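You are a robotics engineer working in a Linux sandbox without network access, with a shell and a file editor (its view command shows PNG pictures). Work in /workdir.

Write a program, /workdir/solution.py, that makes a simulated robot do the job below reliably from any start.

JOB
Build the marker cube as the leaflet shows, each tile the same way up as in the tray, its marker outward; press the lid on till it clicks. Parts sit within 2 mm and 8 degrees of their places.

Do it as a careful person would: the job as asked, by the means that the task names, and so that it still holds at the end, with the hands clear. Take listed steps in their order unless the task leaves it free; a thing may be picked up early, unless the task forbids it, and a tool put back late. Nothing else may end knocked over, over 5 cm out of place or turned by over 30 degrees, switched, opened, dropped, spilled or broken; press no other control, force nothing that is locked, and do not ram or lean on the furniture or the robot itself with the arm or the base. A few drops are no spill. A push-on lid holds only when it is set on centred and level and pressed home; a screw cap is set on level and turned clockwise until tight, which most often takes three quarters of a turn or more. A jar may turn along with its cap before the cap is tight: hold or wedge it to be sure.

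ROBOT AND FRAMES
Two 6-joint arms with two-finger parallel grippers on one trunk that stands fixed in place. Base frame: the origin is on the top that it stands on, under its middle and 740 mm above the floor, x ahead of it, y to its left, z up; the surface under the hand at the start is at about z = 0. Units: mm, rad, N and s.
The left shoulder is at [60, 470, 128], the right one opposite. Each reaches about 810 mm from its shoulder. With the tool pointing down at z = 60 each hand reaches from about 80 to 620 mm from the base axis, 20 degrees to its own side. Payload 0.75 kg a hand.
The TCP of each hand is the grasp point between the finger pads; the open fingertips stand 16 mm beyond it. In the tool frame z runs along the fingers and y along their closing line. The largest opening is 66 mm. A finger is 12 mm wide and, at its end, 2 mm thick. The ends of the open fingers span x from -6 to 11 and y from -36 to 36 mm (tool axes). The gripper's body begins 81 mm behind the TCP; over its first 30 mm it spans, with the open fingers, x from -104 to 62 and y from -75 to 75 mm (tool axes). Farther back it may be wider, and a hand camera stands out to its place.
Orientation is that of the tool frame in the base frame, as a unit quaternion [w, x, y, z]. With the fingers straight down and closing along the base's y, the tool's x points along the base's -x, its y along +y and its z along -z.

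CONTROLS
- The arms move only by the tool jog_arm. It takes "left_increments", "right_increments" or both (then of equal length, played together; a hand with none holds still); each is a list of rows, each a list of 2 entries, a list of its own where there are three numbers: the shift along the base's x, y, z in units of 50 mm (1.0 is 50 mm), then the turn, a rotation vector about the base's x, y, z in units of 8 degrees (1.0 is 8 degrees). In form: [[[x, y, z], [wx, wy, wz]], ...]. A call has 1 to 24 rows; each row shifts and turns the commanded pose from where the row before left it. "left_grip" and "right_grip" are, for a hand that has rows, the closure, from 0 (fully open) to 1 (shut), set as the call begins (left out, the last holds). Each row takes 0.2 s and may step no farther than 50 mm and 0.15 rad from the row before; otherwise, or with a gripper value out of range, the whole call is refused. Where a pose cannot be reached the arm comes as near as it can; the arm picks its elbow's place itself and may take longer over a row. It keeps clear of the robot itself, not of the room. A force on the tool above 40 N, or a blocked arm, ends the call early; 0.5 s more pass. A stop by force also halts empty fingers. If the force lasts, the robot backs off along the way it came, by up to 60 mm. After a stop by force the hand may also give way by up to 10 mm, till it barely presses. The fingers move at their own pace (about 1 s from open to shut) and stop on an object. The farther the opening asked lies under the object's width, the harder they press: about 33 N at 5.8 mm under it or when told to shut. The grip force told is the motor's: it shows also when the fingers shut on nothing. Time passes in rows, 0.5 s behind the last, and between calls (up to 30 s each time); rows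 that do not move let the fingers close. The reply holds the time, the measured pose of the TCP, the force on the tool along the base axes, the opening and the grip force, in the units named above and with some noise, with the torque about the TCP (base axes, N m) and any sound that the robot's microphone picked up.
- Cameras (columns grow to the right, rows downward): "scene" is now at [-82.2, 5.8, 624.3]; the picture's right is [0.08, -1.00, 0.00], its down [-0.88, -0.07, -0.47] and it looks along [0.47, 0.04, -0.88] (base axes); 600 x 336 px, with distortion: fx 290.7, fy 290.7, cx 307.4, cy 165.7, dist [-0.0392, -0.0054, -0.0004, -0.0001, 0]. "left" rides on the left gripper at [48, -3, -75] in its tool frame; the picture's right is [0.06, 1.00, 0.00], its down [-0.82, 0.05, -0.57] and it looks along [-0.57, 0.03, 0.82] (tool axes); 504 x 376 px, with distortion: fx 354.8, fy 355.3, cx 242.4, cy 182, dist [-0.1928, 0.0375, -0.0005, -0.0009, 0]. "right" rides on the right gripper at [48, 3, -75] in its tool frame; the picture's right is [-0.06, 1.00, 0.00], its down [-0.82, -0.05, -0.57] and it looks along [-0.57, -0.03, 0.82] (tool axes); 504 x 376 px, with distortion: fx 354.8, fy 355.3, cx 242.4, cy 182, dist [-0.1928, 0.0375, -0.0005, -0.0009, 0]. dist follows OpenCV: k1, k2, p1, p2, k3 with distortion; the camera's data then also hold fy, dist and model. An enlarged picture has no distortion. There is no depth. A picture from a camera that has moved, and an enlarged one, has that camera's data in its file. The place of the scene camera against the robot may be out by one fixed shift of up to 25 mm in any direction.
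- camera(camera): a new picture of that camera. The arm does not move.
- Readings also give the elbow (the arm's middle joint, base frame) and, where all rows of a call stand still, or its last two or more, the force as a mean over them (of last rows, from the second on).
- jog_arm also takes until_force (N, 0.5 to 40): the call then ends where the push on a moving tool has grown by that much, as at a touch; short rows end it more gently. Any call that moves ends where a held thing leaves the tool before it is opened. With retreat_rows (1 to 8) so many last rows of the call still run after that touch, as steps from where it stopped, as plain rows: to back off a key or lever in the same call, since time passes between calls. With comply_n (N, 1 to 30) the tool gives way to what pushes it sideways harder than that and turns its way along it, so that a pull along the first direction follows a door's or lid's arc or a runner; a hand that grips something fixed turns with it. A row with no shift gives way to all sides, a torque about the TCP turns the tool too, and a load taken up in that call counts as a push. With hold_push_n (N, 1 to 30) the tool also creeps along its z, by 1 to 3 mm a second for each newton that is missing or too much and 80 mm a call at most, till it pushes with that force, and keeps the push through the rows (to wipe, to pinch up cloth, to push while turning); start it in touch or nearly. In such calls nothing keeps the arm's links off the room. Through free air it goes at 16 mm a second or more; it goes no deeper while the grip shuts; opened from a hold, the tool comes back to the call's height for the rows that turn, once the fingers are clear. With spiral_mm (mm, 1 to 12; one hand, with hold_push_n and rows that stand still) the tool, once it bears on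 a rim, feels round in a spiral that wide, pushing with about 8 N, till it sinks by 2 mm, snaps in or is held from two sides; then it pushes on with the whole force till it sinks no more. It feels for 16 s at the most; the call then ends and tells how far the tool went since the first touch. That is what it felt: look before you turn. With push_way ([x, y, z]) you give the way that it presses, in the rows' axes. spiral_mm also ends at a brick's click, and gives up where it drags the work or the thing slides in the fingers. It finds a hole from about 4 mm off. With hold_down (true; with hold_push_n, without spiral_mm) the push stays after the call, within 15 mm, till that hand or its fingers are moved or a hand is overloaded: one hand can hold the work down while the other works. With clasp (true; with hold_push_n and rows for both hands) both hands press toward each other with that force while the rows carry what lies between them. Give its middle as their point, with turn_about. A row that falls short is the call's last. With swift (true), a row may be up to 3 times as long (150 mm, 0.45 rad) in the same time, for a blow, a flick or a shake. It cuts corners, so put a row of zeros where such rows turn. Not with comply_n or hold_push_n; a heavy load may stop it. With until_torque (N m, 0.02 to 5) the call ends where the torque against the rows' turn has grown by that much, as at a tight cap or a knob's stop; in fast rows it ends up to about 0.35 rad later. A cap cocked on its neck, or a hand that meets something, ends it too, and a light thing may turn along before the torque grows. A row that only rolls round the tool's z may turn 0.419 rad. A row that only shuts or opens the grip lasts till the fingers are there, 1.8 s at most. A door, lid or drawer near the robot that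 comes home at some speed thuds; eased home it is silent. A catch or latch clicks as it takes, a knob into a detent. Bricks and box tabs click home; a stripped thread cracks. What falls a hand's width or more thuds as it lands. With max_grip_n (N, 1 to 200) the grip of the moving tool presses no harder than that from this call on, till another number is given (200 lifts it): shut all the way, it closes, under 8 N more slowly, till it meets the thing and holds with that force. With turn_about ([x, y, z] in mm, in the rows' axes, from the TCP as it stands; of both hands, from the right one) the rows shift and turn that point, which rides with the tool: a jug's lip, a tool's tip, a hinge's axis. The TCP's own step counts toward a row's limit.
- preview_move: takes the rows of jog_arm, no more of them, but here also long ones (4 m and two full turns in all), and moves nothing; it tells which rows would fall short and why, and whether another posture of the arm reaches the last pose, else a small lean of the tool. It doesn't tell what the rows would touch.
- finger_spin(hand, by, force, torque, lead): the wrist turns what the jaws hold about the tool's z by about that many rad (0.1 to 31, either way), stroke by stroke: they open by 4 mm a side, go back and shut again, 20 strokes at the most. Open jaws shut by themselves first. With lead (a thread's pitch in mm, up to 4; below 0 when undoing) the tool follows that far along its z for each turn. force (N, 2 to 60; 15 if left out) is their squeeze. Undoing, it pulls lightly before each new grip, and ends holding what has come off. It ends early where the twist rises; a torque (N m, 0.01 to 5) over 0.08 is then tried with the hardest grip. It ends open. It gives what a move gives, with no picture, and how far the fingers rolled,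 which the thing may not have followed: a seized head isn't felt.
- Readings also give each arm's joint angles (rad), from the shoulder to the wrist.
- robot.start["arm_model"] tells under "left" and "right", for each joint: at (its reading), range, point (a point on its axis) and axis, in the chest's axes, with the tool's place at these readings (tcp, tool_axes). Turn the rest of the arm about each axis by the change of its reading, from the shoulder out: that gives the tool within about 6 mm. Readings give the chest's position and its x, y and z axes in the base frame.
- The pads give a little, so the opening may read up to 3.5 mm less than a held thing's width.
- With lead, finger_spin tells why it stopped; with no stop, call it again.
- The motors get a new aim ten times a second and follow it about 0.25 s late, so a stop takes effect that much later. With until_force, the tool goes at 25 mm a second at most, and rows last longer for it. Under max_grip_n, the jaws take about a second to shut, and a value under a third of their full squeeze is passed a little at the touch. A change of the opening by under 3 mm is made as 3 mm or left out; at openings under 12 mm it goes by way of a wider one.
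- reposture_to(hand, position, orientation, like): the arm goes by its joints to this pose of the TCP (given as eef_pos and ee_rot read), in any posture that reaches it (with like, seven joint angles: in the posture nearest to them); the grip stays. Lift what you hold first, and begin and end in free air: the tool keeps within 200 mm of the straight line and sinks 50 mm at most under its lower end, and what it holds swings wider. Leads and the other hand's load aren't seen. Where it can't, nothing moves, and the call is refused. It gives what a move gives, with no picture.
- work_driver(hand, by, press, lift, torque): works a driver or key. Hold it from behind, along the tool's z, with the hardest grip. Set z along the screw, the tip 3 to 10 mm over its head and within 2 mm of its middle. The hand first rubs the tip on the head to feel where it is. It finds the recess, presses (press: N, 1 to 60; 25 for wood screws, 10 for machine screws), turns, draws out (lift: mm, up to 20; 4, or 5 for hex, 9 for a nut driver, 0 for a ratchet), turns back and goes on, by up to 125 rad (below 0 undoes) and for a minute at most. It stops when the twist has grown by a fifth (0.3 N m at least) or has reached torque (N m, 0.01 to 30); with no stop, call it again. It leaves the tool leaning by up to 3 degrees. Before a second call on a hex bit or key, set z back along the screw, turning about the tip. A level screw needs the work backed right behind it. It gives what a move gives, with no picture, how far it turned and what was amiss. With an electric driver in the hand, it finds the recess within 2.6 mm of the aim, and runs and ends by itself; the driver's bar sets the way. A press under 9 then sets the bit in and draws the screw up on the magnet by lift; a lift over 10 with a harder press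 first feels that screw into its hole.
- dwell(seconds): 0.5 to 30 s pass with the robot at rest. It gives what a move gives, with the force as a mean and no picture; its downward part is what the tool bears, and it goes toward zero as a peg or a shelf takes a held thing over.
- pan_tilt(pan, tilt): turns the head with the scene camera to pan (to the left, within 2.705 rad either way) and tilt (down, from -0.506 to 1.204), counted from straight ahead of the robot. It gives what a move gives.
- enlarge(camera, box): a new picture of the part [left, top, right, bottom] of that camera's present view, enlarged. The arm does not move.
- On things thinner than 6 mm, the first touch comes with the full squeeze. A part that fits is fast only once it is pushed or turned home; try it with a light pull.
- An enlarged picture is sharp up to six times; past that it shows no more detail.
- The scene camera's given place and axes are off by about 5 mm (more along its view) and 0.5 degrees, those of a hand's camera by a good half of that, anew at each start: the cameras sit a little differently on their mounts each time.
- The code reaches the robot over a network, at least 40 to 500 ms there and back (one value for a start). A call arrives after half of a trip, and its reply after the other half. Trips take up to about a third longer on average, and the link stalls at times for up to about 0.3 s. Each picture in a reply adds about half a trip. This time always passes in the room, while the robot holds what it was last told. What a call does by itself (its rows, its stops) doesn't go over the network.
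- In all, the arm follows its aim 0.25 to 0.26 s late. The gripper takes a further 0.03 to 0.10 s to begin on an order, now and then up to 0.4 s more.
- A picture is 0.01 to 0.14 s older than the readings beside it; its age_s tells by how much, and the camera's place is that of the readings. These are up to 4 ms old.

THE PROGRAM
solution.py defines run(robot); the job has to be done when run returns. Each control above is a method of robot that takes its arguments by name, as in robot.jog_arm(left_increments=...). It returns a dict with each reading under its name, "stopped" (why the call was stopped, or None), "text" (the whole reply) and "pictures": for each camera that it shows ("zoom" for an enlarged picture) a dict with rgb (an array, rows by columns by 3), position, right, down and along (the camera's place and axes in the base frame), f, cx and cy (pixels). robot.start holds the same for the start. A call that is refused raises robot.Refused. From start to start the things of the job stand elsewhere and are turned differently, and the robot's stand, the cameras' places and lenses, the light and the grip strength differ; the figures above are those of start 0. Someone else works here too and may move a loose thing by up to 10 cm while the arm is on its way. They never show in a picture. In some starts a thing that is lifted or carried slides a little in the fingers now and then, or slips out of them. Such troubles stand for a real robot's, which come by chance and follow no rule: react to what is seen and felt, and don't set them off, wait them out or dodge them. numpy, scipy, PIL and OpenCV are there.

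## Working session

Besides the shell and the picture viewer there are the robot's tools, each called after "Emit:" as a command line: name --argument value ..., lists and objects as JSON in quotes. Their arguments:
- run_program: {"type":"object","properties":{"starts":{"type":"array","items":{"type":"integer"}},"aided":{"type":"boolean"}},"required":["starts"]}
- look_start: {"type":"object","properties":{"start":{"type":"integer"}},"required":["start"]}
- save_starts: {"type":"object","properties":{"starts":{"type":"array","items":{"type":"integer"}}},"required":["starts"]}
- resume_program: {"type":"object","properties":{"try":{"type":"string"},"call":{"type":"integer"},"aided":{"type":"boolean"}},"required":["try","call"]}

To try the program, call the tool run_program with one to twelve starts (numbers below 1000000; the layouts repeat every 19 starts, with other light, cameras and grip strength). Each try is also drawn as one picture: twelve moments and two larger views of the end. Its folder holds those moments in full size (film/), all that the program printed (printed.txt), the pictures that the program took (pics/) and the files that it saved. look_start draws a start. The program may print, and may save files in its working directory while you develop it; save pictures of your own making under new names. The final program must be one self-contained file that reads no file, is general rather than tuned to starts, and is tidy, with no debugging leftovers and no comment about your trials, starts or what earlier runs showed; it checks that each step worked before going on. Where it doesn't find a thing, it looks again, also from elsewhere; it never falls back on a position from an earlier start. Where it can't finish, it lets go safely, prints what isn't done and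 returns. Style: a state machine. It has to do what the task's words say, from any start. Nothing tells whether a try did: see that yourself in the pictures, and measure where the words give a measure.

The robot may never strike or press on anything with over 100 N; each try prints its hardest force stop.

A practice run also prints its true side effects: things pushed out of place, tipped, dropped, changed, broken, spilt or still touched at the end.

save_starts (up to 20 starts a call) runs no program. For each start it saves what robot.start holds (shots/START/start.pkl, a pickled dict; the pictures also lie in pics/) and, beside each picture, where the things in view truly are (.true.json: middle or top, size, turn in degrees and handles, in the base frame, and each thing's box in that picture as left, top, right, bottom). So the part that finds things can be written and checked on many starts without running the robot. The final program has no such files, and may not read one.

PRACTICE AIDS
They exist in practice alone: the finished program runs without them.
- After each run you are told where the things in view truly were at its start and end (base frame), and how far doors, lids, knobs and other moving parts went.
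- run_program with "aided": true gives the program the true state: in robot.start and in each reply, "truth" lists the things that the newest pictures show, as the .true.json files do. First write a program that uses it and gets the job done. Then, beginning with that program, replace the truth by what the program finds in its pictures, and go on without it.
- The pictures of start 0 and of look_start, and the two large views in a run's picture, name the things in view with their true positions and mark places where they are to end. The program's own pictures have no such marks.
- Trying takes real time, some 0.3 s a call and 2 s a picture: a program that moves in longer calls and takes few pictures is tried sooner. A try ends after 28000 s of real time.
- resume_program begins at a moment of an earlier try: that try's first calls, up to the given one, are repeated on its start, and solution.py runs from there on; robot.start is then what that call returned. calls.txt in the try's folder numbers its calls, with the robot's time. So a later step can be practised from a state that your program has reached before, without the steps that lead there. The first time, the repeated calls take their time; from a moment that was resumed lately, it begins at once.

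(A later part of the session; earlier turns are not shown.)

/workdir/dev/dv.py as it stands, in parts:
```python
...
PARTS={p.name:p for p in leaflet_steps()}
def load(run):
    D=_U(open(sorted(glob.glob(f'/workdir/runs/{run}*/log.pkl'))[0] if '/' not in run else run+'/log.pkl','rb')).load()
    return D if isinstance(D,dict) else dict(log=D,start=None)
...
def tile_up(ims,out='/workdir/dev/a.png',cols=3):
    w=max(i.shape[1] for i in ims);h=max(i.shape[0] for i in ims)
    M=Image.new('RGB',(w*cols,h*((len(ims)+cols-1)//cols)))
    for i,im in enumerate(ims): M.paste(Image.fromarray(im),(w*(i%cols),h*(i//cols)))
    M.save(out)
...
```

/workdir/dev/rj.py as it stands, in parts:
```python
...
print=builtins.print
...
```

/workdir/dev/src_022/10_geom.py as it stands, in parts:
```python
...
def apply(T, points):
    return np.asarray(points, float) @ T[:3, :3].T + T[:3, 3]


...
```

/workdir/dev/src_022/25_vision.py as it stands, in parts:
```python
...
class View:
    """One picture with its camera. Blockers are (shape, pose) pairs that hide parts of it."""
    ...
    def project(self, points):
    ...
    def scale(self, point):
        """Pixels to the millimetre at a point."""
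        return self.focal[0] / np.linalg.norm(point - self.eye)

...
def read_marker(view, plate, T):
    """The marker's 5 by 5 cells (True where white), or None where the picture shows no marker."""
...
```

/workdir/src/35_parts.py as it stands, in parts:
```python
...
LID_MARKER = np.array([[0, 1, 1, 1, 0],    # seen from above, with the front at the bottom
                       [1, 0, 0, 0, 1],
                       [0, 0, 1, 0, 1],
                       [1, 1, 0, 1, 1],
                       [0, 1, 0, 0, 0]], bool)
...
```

```bash
cd /workdir && grep -n "lid" runs/024_start59/trace.txt | head -30; awk '/SURVEY lid/{f=1} f{print}' runs/024_start59/trace.txt | head -90 | cut -c1-220; cat dev/trace.py
```

```text
143:209 SURVEY lid t=306
147:215 APPROACH lid t=317
150:219 GRASP lid t=327
152:223 CARRY lid t=334
155:224 RECOVER lid t=338
156:226 SURVEY lid t=341
163:258 INSPECT lid t=414
169:inspect: the lid is not at its place
170:260 RECOVER lid t=419
171:262 SURVEY lid t=423
175:294 INSPECT lid t=471
182:inspect: the lid is not at its place
183:296 RECOVER lid t=476
184:298 SURVEY lid t=480
189:331 INSPECT lid t=529
196:inspect: the lid is not at its place
197:333 RECOVER lid t=534
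198:335 SURVEY lid t=538
205:368 INSPECT lid t=609
211:inspect: the lid is not at its place
212:370 RECOVER lid t=614
213:372 SURVEY lid t=618
218:405 INSPECT lid t=670
225:inspect: the lid is not at its place
226:407 RECOVER lid t=675
227:409 SURVEY lid t=679
232:442 INSPECT lid t=753
238:inspect: the lid is not at its place
239:444 RECOVER lid t=758
240:446 SURVEY lid t=762
209 SURVEY lid t=306
      213 best_frame [0.64] [158.35 -16.3   11.72] yaw -120.5 tilt [0.1 0.6]
      214 recognise [0.97, 0.97, 0.97, 0.97, 0.97] [103.26  74.44  21.66] yaw -90.0 tilt [ 7.3 -0.1]
   plan left source [107.14  75.9   10.02] yaw -90.0 tilt [ 7.3 -0.1] tool yaw -0 tip [ -0. -13.  -2.] place yaw -31 pitch 0
215 APPROACH lid t=317
      217 recognise [0.97] [101.93  73.37   7.45] yaw -90.0 tilt [ 7.2 -0.1]
      219 approach Plate q 1.00 [101.87  73.24   7.45] yaw -90.1 tilt [ 7.  -0.1]
219 GRASP lid t=327
   settle 1 left [-0.64  0.13  0.17]
223 CARRY lid t=334
   [224 jog_arm] stopped in row 15 (left hand): the held thing left the tool; the commanded pose is now the measured one ['stopped in row 15 (left hand): the held thing left the tool; the commanded pose is now the measur
carry: stopped in row 15 (left hand): the held thing left the tool; the commanded pose is now the measured one
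224 RECOVER lid t=338
226 SURVEY lid t=341
      229 best_frame [0.52, 0.53, 0.53] [164.98 -13.47  -1.97] yaw 59.6 tilt [ 5.1 -2.3]
      229 best_frame [0.52, 0.52, 0.53] [165.77 -13.49  -4.25] yaw -30.5 tilt [ 5.1 -2. ]
      236 recognise [] None
      243 recognise [] None
      252 recognise [0.18, 0.19, 0.21, 0.19, 0.15] None
      256 recognise [] None
258 INSPECT lid t=414
      260 INSPECTED q 0.28 colour 0.75 [-0.13 -0.08 -1.71] yaw -1.9 tilt [-0.8  1.5]
      260 INSPECTED q 0.27 colour 0.75 [-0.21 -0.13 -1.61] yaw -1.9 tilt [-0.8  1.6]
      260 INSPECTED q 0.05 colour 0.75 [0.01 0.   3.27] yaw 0.4 tilt [ 0.1 -0.1]
      260 <genexpr> Plate q 1.00 [156.05 -11.46  54.37] yaw -120.3 tilt [8.9 2.1]
      260 <genexpr> Plate q 1.00 [156.05 -11.46  54.37] yaw -120.3 tilt [8.9 2.1]
inspect: the lid is not at its place
260 RECOVER lid t=419
262 SURVEY lid t=423
      267 best_frame [0.61] [161.72  -7.59  11.34] yaw -30.1 tilt [ 4.4 -0.7]
      288 recognise [] None
      292 recognise [] None
294 INSPECT lid t=471
      296 track_frame Cube q 0.66 [157.96 -16.8   -2.76] yaw -120.5 tilt [ 0.8 -0.4]
      296 INSPECTED q 0.29 colour 0.75 [-0.14 -0.04 -2.48] yaw -1.9 tilt [-0.3  1.4]
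      296 INSPECTED q 0.29 colour 0.75 [-0.22 -0.06 -2.43] yaw -1.9 tilt [-0.3  1.4]
      296 INSPECTED q 0.04 colour 0.75 [-0.01 -0.    3.9 ] yaw -0.5 tilt [0.1 0.1]
      296 <genexpr> Plate q 1.00 [155.86 -11.36  54.37] yaw -120.3 tilt [8.9 2.1]
      296 <genexpr> Plate q 1.00 [155.86 -11.36  54.37] yaw -120.3 tilt [8.9 2.1]
inspect: the lid is not at its place
296 RECOVER lid t=476
298 SURVEY lid t=480
      303 best_frame [0.6] [162.4   -7.24   9.75] yaw -30.2 tilt [ 4.6 -0.7]
      316 recognise [] None
      325 recognise [] None
      329 recognise [] None
331 INSPECT lid t=529
      333 track_frame Cube q 0.62 [157.84 -16.94  -2.64] yaw -120.7 tilt [ 0.7 -0.2]
      333 INSPECTED q 0.28 colour 0.75 [-0.16 -0.08 -0.91] yaw -1.9 tilt [-1.3  2.2]
      333 INSPECTED q 0.29 colour 0.75 [-0.28 -0.16 -0.77] yaw -1.9 tilt [-1.5  2.3]
      333 INSPECTED q 0.04 colour 0.75 [0.   0.   4.27] yaw 0.1 tilt [ 0.1 -0. ]
      333 <genexpr> Plate q 1.00 [155.87 -11.43  54.22] yaw -120.5 tilt [8.9 2.1]
      333 <genexpr> Plate q 1.00 [155.87 -11.44  54.22] yaw -120.5 tilt [8.9 2.1]
inspect: the lid is not at its place
333 RECOVER lid t=534
335 SURVEY lid t=538
      340 best_frame [0.47, 0.45, 0.52] [162.87 -10.3    4.46] yaw -121.5 tilt [2.1 0.8]
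      340 best_frame [0.53, 0.53, 0.53] [165.77 -13.49  -4.27] yaw -30.5 tilt [ 5.1 -2. ]
      340 best_frame [0.49, 0.52, 0.49] [165.9  -13.52  -4.6 ] yaw -30.5 tilt [ 5.1 -2. ]
      347 recognise [] None
      362 recognise [0.25, 0.2, 0.19, 0.18, 0.25] None
      366 recognise [] None
368 INSPECT lid t=609
      370 INSPECTED q 0.28 colour 0.75 [-0.14 -0.08 -1.75] yaw -1.8 tilt [-0.8  1.6]
      370 INSPECTED q 0.28 colour 0.75 [-0.23 -0.13 -1.65] yaw -1.8 tilt [-0.9  1.7]
      370 INSPECTED q 0.04 colour 0.75 [0.01 0.   3.25] yaw 0.4 tilt [ 0.1 -0.1]
      370 <genexpr> Plate q 1.00 [156.02 -11.37  54.13] yaw -120.4 tilt [9.  2.2]
      370 <genexpr> Plate q 1.00 [156.02 -11.37  54.13] yaw -120.4 tilt [9.  2.2]
inspect: the lid is not at its place
370 RECOVER lid t=614
372 SURVEY lid t=618
      377 best_frame [0.46, 0.46, 0.62] [163.16  -7.86   7.73] yaw -30.3 tilt [ 4.4 -0.6]
      390 recognise [] None
      399 recognise [0.19, 0.18, 0.21, 0.18, 0.16] None
      403 recognise [] None
405 INSPECT lid t=670
      407 track_frame Cube q 0.65 [157.87 -16.83  -2.83] yaw -120.6 tilt [ 0.7 -0.2]
      407 INSPECTED q 0.29 colour 0.75 [-0.14 -0.04 -2.42] yaw -1.9 tilt [-0.3  1.4]
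      407 INSPECTED q 0.29 colour 0.75 [-0.23 -0.07 -2.35] yaw -1.9 tilt [-0.4  1.4]
      407 INSPECTED q 0.01 colour 0.75 [-0.  -0.   4.4] yaw -0.2 tilt [0.1 0.1]
      407 <genexpr> Plate q 1.00 [155.9  -11.31  54.25] yaw -120.3 tilt [8.9 2.1]
      407 <genexpr> Plate q 1.00 [155.9  -11.31  54.25] yaw -120.3 tilt [8.9 2.1]
inspect: the lid is not at its place
407 RECOVER lid t=675
409 SURVEY lid t=679
      414 best_frame [0.53, 0.53, 0.53] [165.93 -13.65  -4.17] yaw 59.5 tilt [ 4.9 -2.1]
      421 recognise [] None
      436 recognise [0.19, 0.19, 0.25, 0.23, 0.23] None
      440 recognise [] None
442 INSPECT lid t=753


# ---- dev trace ----
import pickle, time, sys
np.set_printoptions(suppress=True,precision=2,linewidth=220)
LOG=[]; JOB=[None]
_print=print; _TF=[]
def print(*a,**k):
    if not _TF: _TF.append(open('trace.txt','w'))
    _print(*a,**k,file=_TF[0],flush=True)
    if sys._getframe(1).f_code.co_name in('run','finish','experiment') or 'RESUME' in globals(): _print(*a,**k)
_call=Link.call
def _traced(self,control,**k):
    r=_call(self,control,**k)
    LOG.append(dict(name=control,args=k,reply=r,last={a:b for a,b in self.readings.items() if a!='pictures'},tracks=[]))
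    extra=[l for l in r['text'].split('\n') if not l.startswith(('left','right','chest','head','clock','taken','every row'))and 'times; it has' not in l or 'reach,' in l or 'short' in l]
    if r.get('stopped') or extra: print('   [%d %s]'%(len(LOG),control),r.get('stopped'),str(extra)[:400])
    return r
Link.call=_traced
class _P(pickle.Pickler):
    def persistent_id(self,o):
        if type(o).__name__ in('Ring','Plate','Frame','Fingers','Block','Cube'):
            if type(o).__name__=='Frame': return ('Frame',None)
            for part in ALLP:
                if part.shape is o: return ('part',part.name)
            return (type(o).__name__,dict(o.__dict__))
ALLP=[]
_steps=leaflet_steps
def leaflet_steps():
    ALLP[:]=_steps(); return list(ALLP)
def save_log(robot):
    with open('log.pkl','wb') as f: _P(f).dump(dict(start=robot.start,log=LOG,snaps=SNAPS))
def desc(T): return '%s yaw %.1f tilt %s'%(T[:3,3].round(2),yaw_of(T),np.degrees(np.cross(UP,T[:3,2]))[:2].round(1))
_track=track
def track(view,shape,guess,reach,degrees,blockers=(),axis=UP):
    T,q=_track(view,shape,guess,reach,degrees,blockers,axis)
    LOG[-1]['tracks'].append(dict(shape=shape,T=T,q=q,guess=guess,reach=reach,degrees=degrees,blockers=list(blockers),axis=axis,pose=view.pose,vb=view.blockers,by=sys._getframe(1).f_code.co_name))
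    by=sys._getframe(1).f_code.co_name
    if by in('approach','<genexpr>') or by in('track_load','track_frame') and q<0.7: print('      %d %s %s q %.2f %s'%(len(LOG),sys._getframe(1).f_code.co_name,type(shape).__name__,q,desc(T)))
    return T,q
_fit=fit
def fit(view,shape,guess,spread,reach,blockers=()):
    T,q=_fit(view,shape,guess,spread,reach,blockers)
    if sys._getframe(1).f_code.co_name=='<genexpr>' and sys._getframe(2).f_code.co_name=='find_in_frame':
        LOG[-1]['tracks'].append(dict(shape=shape,T=T,q=q,guess=guess,reach=reach,degrees=0,blockers=list(blockers),pose=view.pose,vb=view.blockers,by='inspect'))
        print('      %d INSPECTED q %.2f colour %.2f %s'%(len(LOG),q,JOB[0].part.shows_colour(view,apply(T,JOB[0].part.top())),desc(inverse(JOB[0].frame@JOB[0].place)@T)))
    return T,q
SNAPS={}
def _plain(o,top=False):
    if isinstance(o,Link): return ('@link',)
    if isinstance(o,Part): return ('@part',o.name)
    if isinstance(o,State): return ('@state',o.name)
    if isinstance(o,Hand) and not top: return ('@hand',o.side)
    if isinstance(o,np.ndarray): return ('@img',o.shape) if o.ndim==3 and o.dtype==np.uint8 else o.copy()
    if isinstance(o,dict): return {k:({} if k=='gradients' else _plain(v)) for k,v in o.items()}
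    if isinstance(o,(list,tuple)): return type(o)(_plain(v) for v in o)
    if hasattr(o,'__dict__') and type(o).__name__ in globals(): return ('@obj',type(o).__name__,_plain(o.__dict__))
    return o
def _snapshot(job): return dict(job=_plain(job.__dict__),hands=[_plain(h.__dict__) for h in job.hands],readings=_plain({k:v for k,v in job.link.readings.items() if k!='pictures'}))
def restore(robot,snap):
    link=Link(robot); parts={p.name:p for p in leaflet_steps()}; hands={s:object.__new__(Hand) for s in('left','right')}
    if 'left_eef_pos' not in robot.start: link.readings=snap['readings']
    def back(o):
        if isinstance(o,tuple) and o and isinstance(o[0],str) and o[0][:1]=='@':
            if o[0]=='@obj':
                x=object.__new__(globals()[o[1]]); x.__dict__.update(back(o[2])); return x
            return {'@link':lambda:link,'@part':lambda:parts[o[1]],'@state':lambda:State[o[1]],'@hand':lambda:hands[o[1]],'@img':lambda:np.zeros(o[1],np.uint8)}[o[0]]()
        if isinstance(o,dict): return {k:back(v) for k,v in o.items()}
        if isinstance(o,(list,tuple)): return type(o)(back(v) for v in o)
        return o
    for h in snap['hands']: hands[h['side']].__dict__.update(back(h))
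    for h in hands.values():
        if not hasattr(h.chain,'wrist'): h.chain.wrist=apply(inverse(h.chain.tool),h.chain.points[4]); h.chain.limits+=h.misreading[:,None]
    job=object.__new__(Job); job.__dict__.update(back(snap['job']))
    for k,v in DEFAULTS.items(): job.__dict__.setdefault(k,v)
    LOG.extend(dict(name='skipped',args={},reply={},tracks=[]) for _ in range(snap['n']))
    return job
DEFAULTS=dict(grasps=[],leaflet=[],others=[],missed=[],presses=0)
def _wrap(name):
    f=getattr(Job,name)
    def g(self,*a,**k):
        JOB[0]=self
        if name.upper() in State.__members__: SNAPS[len(LOG)]=dict(_snapshot(self),n=len(LOG)); print('%d %s %s t=%.0f'%(len(LOG),name.upper(),self.to_do[0].name if self.to_do else '',self.link.readings['clock']))
        r=f(self,*a,**k)
        if name=='measure': print('   %d in frame'%len(LOG),desc(inverse(self.place)@r),'z %.2f'%r[2,3],'F',self.hand.read('wrist_force'),'tip',apply(self.grasp_pose,Fingers.TIP))
        if name=="plan" and self.source is not None: print('   plan',self.hand.side,'source',desc(self.source),'tool yaw %.0f'%yaw_of(self.source@self.grasp_pose@DOWN),'tip',apply(self.grasp_pose,Fingers.TIP),'place yaw %.0f'%yaw_of(self.overview@self.place@self.grasp_pose@DOWN),"pitch %.0f"%np.degrees(np.arcsin(self.grasp_pose[2,0])))
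        return r
    setattr(Job,name,g)
for _n in [s.name.lower() for s in State if s is not State.DONE]+['measure','plan']:
    if hasattr(Job,_n): _wrap(_n)
_settle=Arm.settle
def _s(self,goal,point,*a,**k):
    n=len(LOG); _settle(self,goal,point,*a,**k); print('   settle',len(LOG)-n,'left',apply(self.tool,point)-apply(goal,point))
Arm.settle=_s
_send=Arm.send
def _sd(self,commands,*a,**k):
    _send(self,commands,*a,**k); LOG[-1]['cmd']=self.command-self.misreading
Arm.send=_sd
def _show(name):
    f=globals()[name]
    def g(*a,**k):
        n=len(LOG[-1]['tracks']); r=f(*a,**k); qs=[round(t['q'],2) for t in LOG[-1]['tracks'][n:]]
        if name=='recognise' or r[1]>0.5: print('      %d %s'%(len(LOG),name),qs,None if r is None else desc(r[0] if isinstance(r,tuple) else r))
        return r
    globals()[name]=g
_show('recognise'); _show('best_frame')
_run=run
def run(robot):
    try:
        if 'RESUME' in globals():
            import base64,zlib
            job=restore(robot,pickle.loads(zlib.decompress(base64.b64decode(RESUME))))
            globals().get('experiment',Job.run)(job)
        else: _run(robot)
    finally: save_log(robot)
```

View /workdir/runs/024_start59/film.png

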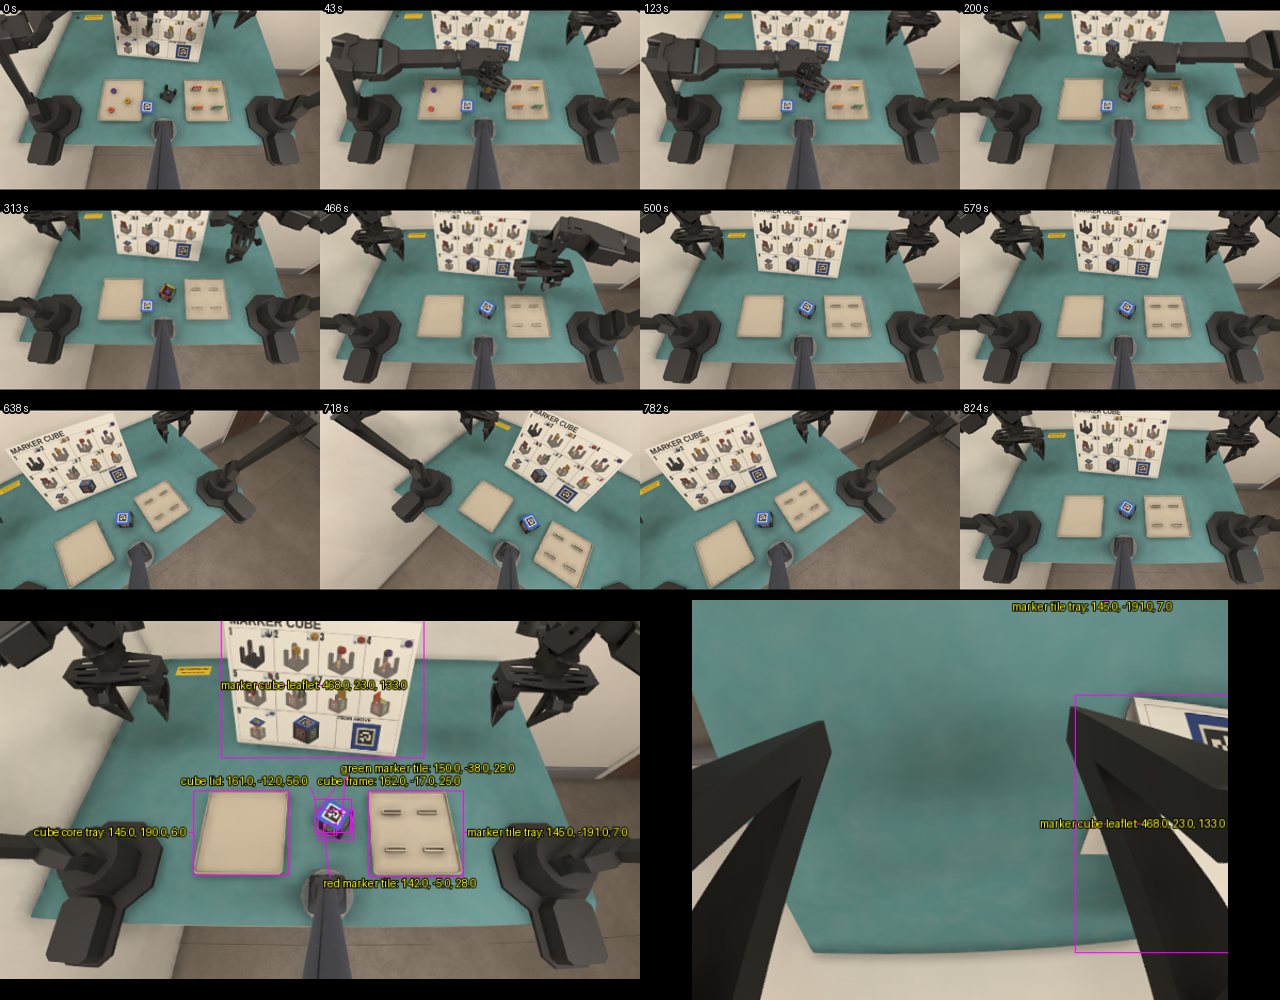

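```bash
cd /workdir/dev && cat > t35.py <<'EOF'
from rj import *
D=load('../runs/024_start59')
L=D['log']
for n in range(219,227):
    e=L[n-1]; r=e['reply']
    print(n,e['name'],{k:v for k,v in e['args'].items() if 'incr' not in k}, len(e['args'].get('left_increments',[])))
    if 'left_eef_pos' in r: print('   ',r['left_eef_pos'],r['left_gripper_width'],r['left_gripper_force'],r['left_wrist_force'],r.get('heard'),r['clock'])
    if n==224:
        print(np.cumsum(np.array([x[0] for x in e['args']['left_increments']])*50,axis=0).round(1))
        print(r['text'][:1500])
EOF
python t35.py; cat rj.py; cat dv.py; ls ../runs/024_start59/pics | sed -n 60,100p
```

```text
219 enlarge {'camera': 'left', 'box': [115, 27, 384, 227]} 0
220 jog_arm {} 5
    [93.5, 65.7, 22.5] 66.0 0.0 [1.6, -2.6, 4.9] None 329.3
221 jog_arm {} 2
    [91.2, 65.3, 21.2] 66.0 0.1 [0.2, 9.5, 2.6] None 330.5
222 jog_arm {'left_grip': 1.0, 'max_grip_n': 25} 4
    [90.8, 64.8, 21.3] 54.7 25.9 [0.1, 7.5, 2.5] None 332.2
223 jog_arm {} 3
    [89.6, 63.5, 32.0] 54.7 26.2 [-0.5, -0.2, -8.7] None 333.6
224 jog_arm {} 15
    [148.9, -15.4, 83.7] 0.0 20.0 [0.8, -3.7, 2.0] None 337.9
[[ -1.3   1.4  24.5]
 [ -1.4   2.6  50.2]
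 [ 10.4   4.   34.8]
 [ 31.3   4.1  34.9]
 [ 52.1   4.2  34.9]
 [ 61.8   4.3  34.9]
 [ 60.   -2.5  35.1]
 [ 59.9 -13.3  35.7]
 [ 59.8 -29.9  36.7]
 [ 58.9 -46.6  37.6]
 [ 58.6 -61.8  38.5]
 [ 58.5 -72.6  39.1]
 [ 58.5 -77.5  39.4]
 [ 56.5 -73.9  35.4]
 [ 56.5 -73.9  35.4]]
clock: 337.9
left_eef_pos: [148.9, -15.4, 83.7]
left_ee_rot: [0.003, 0.239, 0.971, -0.01]
left_wrist_force: [0.8, -3.7, 2.0]
left_moment: [0.32, 0.16, 0.02]
left_gripper_width: 0.0
left_gripper_force: 20.0
left_joint angles: [1.389, 0.515, 0.0, 1.314, 0.003, 1.293, 0.904]
left_elbow: [96.0, 274.0, 360.0]
right_eef_pos: [278.5, -335.0, 235.2]
right_ee_rot: [0.005, 0.02, 1.0, -0.007]
right_wrist_force: [1.1, 2.0, 2.4]
right_moment: [-0.15, 0.02, -0.05]
right_gripper_width: 66.0
right_gripper_force: 0.0
right_joint angles: [0.565, -0.337, 0.0, 1.895, -0.016, 1.585, 0.606]
right_elbow: [24.0, -492.9, 430.9]
left joints allow a turn about the tool's z of: [3.84, -2.094]
chest position: [0.1, 0.0, 127.9]
chest axes: [[1.0, 0.0, 0.0], [0.0, 1.0, 0.0], [0.0, 0.0, 1.0]]
head pan, tilt: [-0.002, 1.199]
stopped in row 15 (left hand): the held thing left the tool; the commanded pose is now the measured one
225 jog_arm {} 3
    [148.6, -17.8, 103.7] 0.0 20.4 [0.2, -1.4, -7.4] None 339.3
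226 jog_arm {'left_grip': 0.696969696969697} 3
    [148.5, -18.3, 104.8] 20.1 0.0 [1.1, -1.2, -7.1] None 341.0
from dv import *
import types,builtins
exec(open('/workdir/dev/trace.py').read().split('def _wrap')[0].replace("Link.call=_traced",""))
print=builtins.print
def job_at(D,n):
    LOG.clear(); LOG.append(dict(tracks=[]))
    return restore(types.SimpleNamespace(start={}),D['snaps'][n])
import sys,pickle,time,glob,json,os
import numpy as np,cv2
np.set_printoptions(suppress=True,precision=2,linewidth=220)
for f in sorted(glob.glob('/workdir/src/*.py')): exec(compile(open(f).read(),f,'exec'),globals())
from PIL import Image
class _U(pickle.Unpickler):
    def persistent_load(self,p):
        if p[0]=='Frame': return FRAME
        if p[0]=='part': return PARTS[p[1]].shape
        o=object.__new__(globals()[p[0]]); o.__dict__.update(p[1]); return o
PARTS={p.name:p for p in leaflet_steps()}
def load(run):
    D=_U(open(sorted(glob.glob(f'/workdir/runs/{run}*/log.pkl'))[0] if '/' not in run else run+'/log.pkl','rb')).load()
    return D if isinstance(D,dict) else dict(log=D,start=None)
def toolT(r,h):
    w,x,y,z=r[h+'_ee_rot']; return pose(Rotation.from_quat([x,y,z,w]).as_matrix(),r[h+'_eef_pos'])
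def draw(view,items,scale=1.5,im=None,gamma=1):
    rgb=view.rgb if gamma==1 else (255*(view.rgb/255.)**gamma).astype(np.uint8)
    if im is None: im=cv2.resize(rgb,None,fx=scale,fy=scale,interpolation=cv2.INTER_CUBIC)
    for it in items:
        shape,T=it[:2]; rows,px,n=view.edges(shape,T,it[2] if len(it)>2 else ())
        if len(rows)==0: continue
        c=max(1,0.2*view.scale(apply(T,shape.centre)))
        off,w=view.nearest_edges(px,n,rows[:,9:],3*c)
        for u,r,ww in zip(px,off,w):
            col=(0,255,0) if ww>0 and abs(r)<c else (255,0,255) if ww>0 else (0,200,255)
            cv2.circle(im,tuple(((u+0.5)*scale*16-8).astype(int)),20,col,-1,cv2.LINE_AA,4)
    return im
def tile_up(ims,out='/workdir/dev/a.png',cols=3):
    w=max(i.shape[1] for i in ims);h=max(i.shape[0] for i in ims)
    M=Image.new('RGB',(w*cols,h*((len(ims)+cols-1)//cols)))
    for i,im in enumerate(ims): M.paste(Image.fromarray(im),(w*(i%cols),h*(i//cols)))
    M.save(out)
def desc(T): return '%s yaw %.1f tilt %s'%(T[:3,3].round(2),yaw_of(T),np.degrees(np.cross(UP,T[:3,2]))[:2].round(2))
def truth_of(start,name):
    return [a for a in json.load(open(f'/workdir/shots/{start%19}/pics/000_scene.true.json'))['things'] if name in a['name']][0]
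def calibrate(make,x0,items,sig,iters=4,reach=4):
    """items: (view,T,blockers). Joint fit of shape parameters and poses (sample sets must keep their order)."""
    x=np.array(x0,float); items=[list(i) for i in items]
    for it in range(iters):
        H=np.diag(1/np.square(np.array(sig,float)))*0.25; g=H@(np.array(x0)-x); allr=[]
        for I in items:
            v,T,bl=I; sh=make(x); T,q=fit(v,sh,T,(10,10),0.8,bl); I[1]=T
            rows,px,n=v.edges(sh,T,bl); off,w=v.nearest_edges(px,n,rows[:,9:],reach)
            Jp=[]
            for e in np.eye(len(x)):
                r2=make(x+e*0.01).edges(apply(inverse(T),v.eye))
                d=np.linalg.norm(r2[None,:,:3]-rows[:,None,:3],axis=2)+np.linalg.norm(r2[None,:,3:6]-rows[:,None,3:6],axis=2); k=d.argmin(1)
                Jp.append(((v.project(apply(T,r2[k,:3]))-px)*n).sum(1)*100*(d.min(1)<0.1))
            sl=np.stack([((v.project(apply(T,rows[:,:3]+1e-3*a))-px)*n).sum(1) for a in np.eye(3)],1)*1e3
            Jq=np.hstack([sl,np.cross(rows[:,:3]-sh.centre,sl)]); Jp=np.array(Jp).T
            ww=w/(1+(off/(reach/2/(1+it*.5)))**2)**2
            A=Jq.T@(Jq*ww[:,None])+np.diag([1e-4]*3+[1]*3); B=Jq.T@(Jp*ww[:,None]); Ai=np.linalg.inv(A)
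            H=H+Jp.T@(Jp*ww[:,None])-B.T@Ai@B; g=g+Jp.T@(ww*off)-B.T@Ai@(Jq.T@(ww*off)); allr+=list(abs(off[w>0]))
        x=x+np.linalg.solve(H,g)
    print('params',x.round(3),'sd',(0.5*np.sqrt(np.diag(np.linalg.inv(H)))).round(2),'median res px %.2f'%np.median(allr))
    return x,items
095_zoom.png
101_left.json
101_left.png
104_zoom.json
104_zoom.png
107_zoom.json
107_zoom.png
109_zoom.json
109_zoom.png
113_zoom.json
113_zoom.png
117_zoom.json
117_zoom.png
118_zoom.json
118_zoom.png
121_right.json
121_right.png
124_zoom.json
124_zoom.png
127_right.json
127_right.png
129_zoom.json
129_zoom.png
136_right.json
136_right.png
139_zoom.json
139_zoom.png
142_zoom.json
142_zoom.png
144_zoom.json
144_zoom.png
148_zoom.json
148_zoom.png
151_zoom.json
151_zoom.png
152_zoom.json
152_zoom.png
156_right.json
156_right.png
158_zoom.json
158_zoom.png
```

```bash
cd /workdir/dev && cat t30.py; for p in 020 021 022 023 024; do timeout 280 python t30.py $p; done 2>&1 | tail -60
```

```text
"""slides in the fingers: from the grasp to the first look over the frame"""
from rj import *
for d in [g for a in sys.argv[1:] for g in sorted(glob.glob('/workdir/runs/%s*'%a))]:
    D=load(d); out=[]; S=D['snaps']; ks=sorted(S)
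    for a,b in zip(ks,ks[1:]):
        if S[a]['job']['state'][1]=='CARRY' and S[b]['job']['state'][1]=='ENGAGE':
            g0,g1=S[a]['job']['grasp_pose'],S[b]['job']['grasp_pose']
            c=PARTS[S[a]['job']['to_do'][0][1]].shape.centre
            dp=apply(inverse(g1),c)-apply(inverse(g0),c); dr=np.degrees(rotation_vector(inverse(g1)@g0))
            if max(abs(dp[0]),abs(dp[2]))>2.2 or abs(dr[1])>4: out.append('%s d%s r%s'%(S[a]['job']['to_do'][0][1][:3],dp.round(1),dr.round(0)))
    if out: print(d[-11:],' | '.join(out))
021_start26 yel d[0.8 0.5 2.5] r[1. 1. 0.]
021_start27 ora d[-0.1  0.2  2.6] r[1. 0. 0.]
021_start28 red d[ 1.2 -0.1 -0.2] r[ 1. -4. -0.]
021_start32 gre d[ 0.8 -0.5  5.7] r[ 0.  0. -0.]
021_start34 yel d[ 0.1 -0.4  6.6] r[ 0.  0. -0.]
022_start39 rub d[-0.3  0.   2.5] r[-1. -1. -0.]
022_start42 bra d[ 1.2 -1.3  7.7] r[-2. -1. -0.] | gre d[-0.3 -0.6  2.6] r[1. 0. 0.]
022_start45 rub d[-0.6  0.5  2.3] r[-0. -1. -0.]
023_start42 yel d[-0.1  0.3  3.4] r[1. 0. 0.]
023_start52 red d[ 0.5 -0.6 11.2] r[-0.  0.  0.]
023_start57 yel d[ 0.9 -0.8  2.4] r[0. 1. 0.]
024_start59 yel d[ 0.5 -0.4 11. ] r[0. 0. 0.]
024_start61 red d[-0.   0.   3.6] r[ 1. -0.  0.]
024_start63 yel d[0.3 0.2 3. ] r[0. 0. 0.]
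024_start65 ora d[-0.2  0.6  3.9] r[ 0.  1. -0.]
024_start66 rub d[-0.4  1.1  2.3] r[ 1. -1. -0.] | yel d[0.3 0.3 4.5] r[1. 0. 0.]
```

```bash
cd /workdir && cp -r src dev/src_024; cd dev && cat > t36.py <<'EOF'
from rj import *
ims=[]
for run in ('024_start58','024_start60','024_start63','024_start65'):
    D=load('../runs/'+run); L=D['log']
    got=0
    for n,e in enumerate(L):
        for t in e['tracks']:
            if t['shape'] is PARTS['motion sensor'].shape and t['by'] in('recognise','approach','track_load') and got<4 and t['q']>0.6:
                pic=list(e['reply']['pictures'].values())[0]
                v=View(pic,t['pose'])
                c=v.project(apply(t['T'],t['shape'].centre)); r=22*v.scale(t['T'][:3,3])
                M=np.array([[2*r/240,0,c[0]-r],[0,2*r/240,c[1]-r]])
                ims.append(cv2.warpAffine(v.rgb,M,(240,240),flags=cv2.WARP_INVERSE_MAP|cv2.INTER_CUBIC)); got+=1
                break
tile_up(ims,cols=4)
m=D['start']['arm_model']['left']; print(np.array(m['range']))
# tile markers
for d in sorted(glob.glob('../runs/024*'))[:8]:
    D=load(d); out={}
    for e in D['log']:
        for t in e['tracks']:
            for p in PARTS.values():
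                if isinstance(p,TilePart) and t['shape'] is p.shape and t['by'] in('recognise','approach') and t['q']>0.6:
                    v=View(list(e['reply']['pictures'].values())[0],t['pose'],t['vb'])
                    c=read_marker(v,p.shape,t['T'])
                    out.setdefault(p.name[:3],[]).append(None if c is None else '%07x'%int(''.join(map(str,c.ravel().astype(int))),2))
    print(d[-2:],{k:sorted(set(map(str,v))) for k,v in out.items()})
EOF
python t36.py
```

```text
[[-3.05  3.05]
 [-1.82  1.22]
 [ 0.    0.  ]
 [ 0.03  3.11]
 [-3.05  3.05]
 [-1.83  2.2 ]
 [-3.05  3.05]]
58 {'red': ['0bc1aac', 'None'], 'gre': ['193d153', 'None'], 'yel': ['05b2f89', 'None'], 'ora': ['126e876', 'None']}
59 {'red': ['0bc1aac', 'None'], 'gre': ['193d153', 'None'], 'yel': ['05b2f89', 'None'], 'ora': ['126e876', 'None']}
60 {'red': ['0bc1aac', 'None'], 'gre': ['193d153', 'None'], 'yel': ['05b2f89', 'None'], 'ora': ['126e876', 'None']}
61 {'red': ['0bc1aac', 'None'], 'gre': ['193d153', 'None'], 'yel': ['05b2f89', 'None'], 'ora': ['126e876', 'None']}
62 {'red': ['0bc1aac', 'None'], 'gre': ['193d153', 'None'], 'yel': ['05b2f89', 'None'], 'ora': ['126e876', 'None']}
63 {'red': ['0bc1aac', 'None'], 'gre': ['193d153', 'None'], 'yel': ['05b2f89', 'None'], 'ora': ['126e876', 'None']}
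64 {'red': ['0bc1aac', 'None'], 'gre': ['193d153', 'None'], 'yel': ['05b2f89', 'None'], 'ora': ['126e876', 'None']}
65 {'red': ['0bc1aac', 'None'], 'gre': ['193d153', 'None'], 'yel': ['05b2f89', 'None'], 'ora': ['126e876', 'None']}
```

View /workdir/dev/a.png

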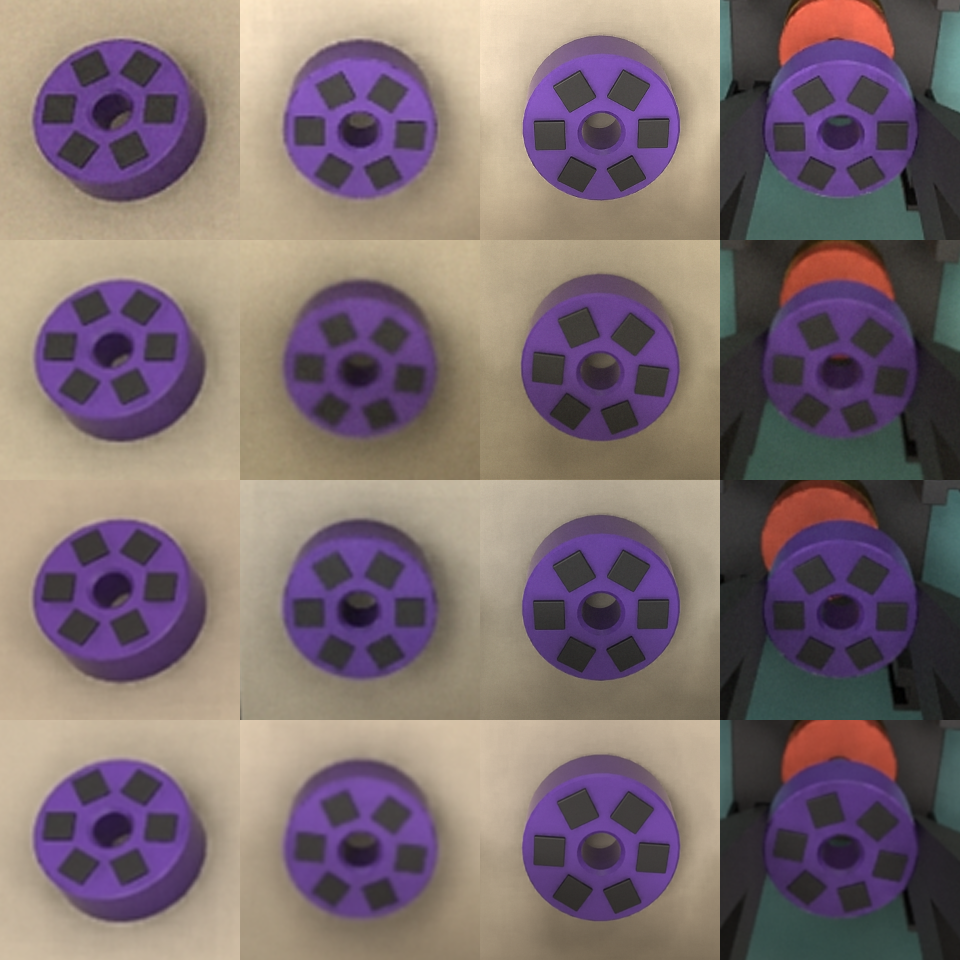

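```bash
cd /workdir/dev && cat sub.py mk.sh rs.py stop.py; cat t26.py | head -40; cat > t37.py <<'EOF'
from rj import *
offs=[]
for d in sorted(glob.glob('../runs/02[34]*')):
    D=load(d); S=D['snaps']; k=max(S)
    o=[h['offset'] for h in S[k]['hands']]
    offs+= [x for x in o if x is not None]
offs=np.array(offs); print(offs.min(0),offs.max(0),offs.std(0),np.sort(np.linalg.norm(offs[:,:2],axis=1))[-8:])
print('%07x'%int(''.join(map(str,LID_MARKER.ravel().astype(int))),2))
EOF
python t37.py
```

```text
def sub(f,a,b,n=1):
    f='/workdir/src/'+f if '/' not in f else f
    s=open(f).read(); assert s.count(a)>=1,(f,a); open(f,'w').write(s.replace(a,b,n))
#!/bin/bash
cd /workdir; cat src/*.py dev/trace.py ${1:+dev/$1.py} > solution.py; python -c "import solution"
"""rs.py RUN CALL [experiment]: builds solution.py that resumes from the snapshot at that call"""
import sys,os,base64,zlib
sys.path.insert(0,'/workdir/dev')
from dv import *
D=load(sys.argv[1]); n=int(sys.argv[2]); snap=D['snaps'][n]
os.system('/workdir/dev/mk.sh '+' '.join(sys.argv[3:]))
open('/workdir/solution.py','a').write('\nRESUME=%r\n'%base64.b64encode(zlib.compress(pickle.dumps(snap))).decode())
print('resume at',n,snap['job']['state'],snap['job']['to_do'][:1])


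def experiment(job):
    n=len(job.fitted)
    while job.state is not State.DONE and len(job.fitted)==n:
        try: job.state=getattr(job,job.state.name.lower())()
        except Setback as s:
            print('SETBACK',s); job.setbacks+=1; job.state=State.RECOVER if job.setbacks<4 else State.FINISH
from rj import *
for d in sorted(glob.glob('/workdir/runs/02[12]_*')):
    D=load(d); out=[]; ov=[]; st=int(d[-2:])
    truth={a['name']:a for a in json.load(open(f'/workdir/shots/{st%19}/pics/000_scene.true.json'))['things']}
    for n,s in D['snaps'].items():
        j=s['job']
        if j['overview'] is not None: ov.append(j['overview'][:2,3])
        if j['state'][1]=='RELEASE':
            job=job_at(D,n); h=job.hand
            name=job.part.name; t=[a for k,a in truth.items() if name.split()[0] in k.split() and name.split()[-1] in k.split()][0]
            mv=np.linalg.norm(job.source[:2,3]-t['centre'][:2])
            out.append('%s%s%s%d/%d%s'%(name[:2],'*' if abs(job.grasp_pose[1,0]+1)>0.5 and 'tile' in name else ' ',h.side[0].upper(),h.chain.reach(job.source),h.chain.reach(h.tool),' MOVED%.0f'%mv if mv>25 else ''))
    ov=np.array(ov); print(st,st%19,ov[0].round(),'range',np.ptp(ov,axis=0).round(),'|'.join(out))
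[-29.19 -11.99  -7.31] [10.53 17.19  3.83] [9.37 6.84 2.52] [18.72 19.71 19.96 20.8  23.29 26.49 29.3  29.74]
0e89768
```

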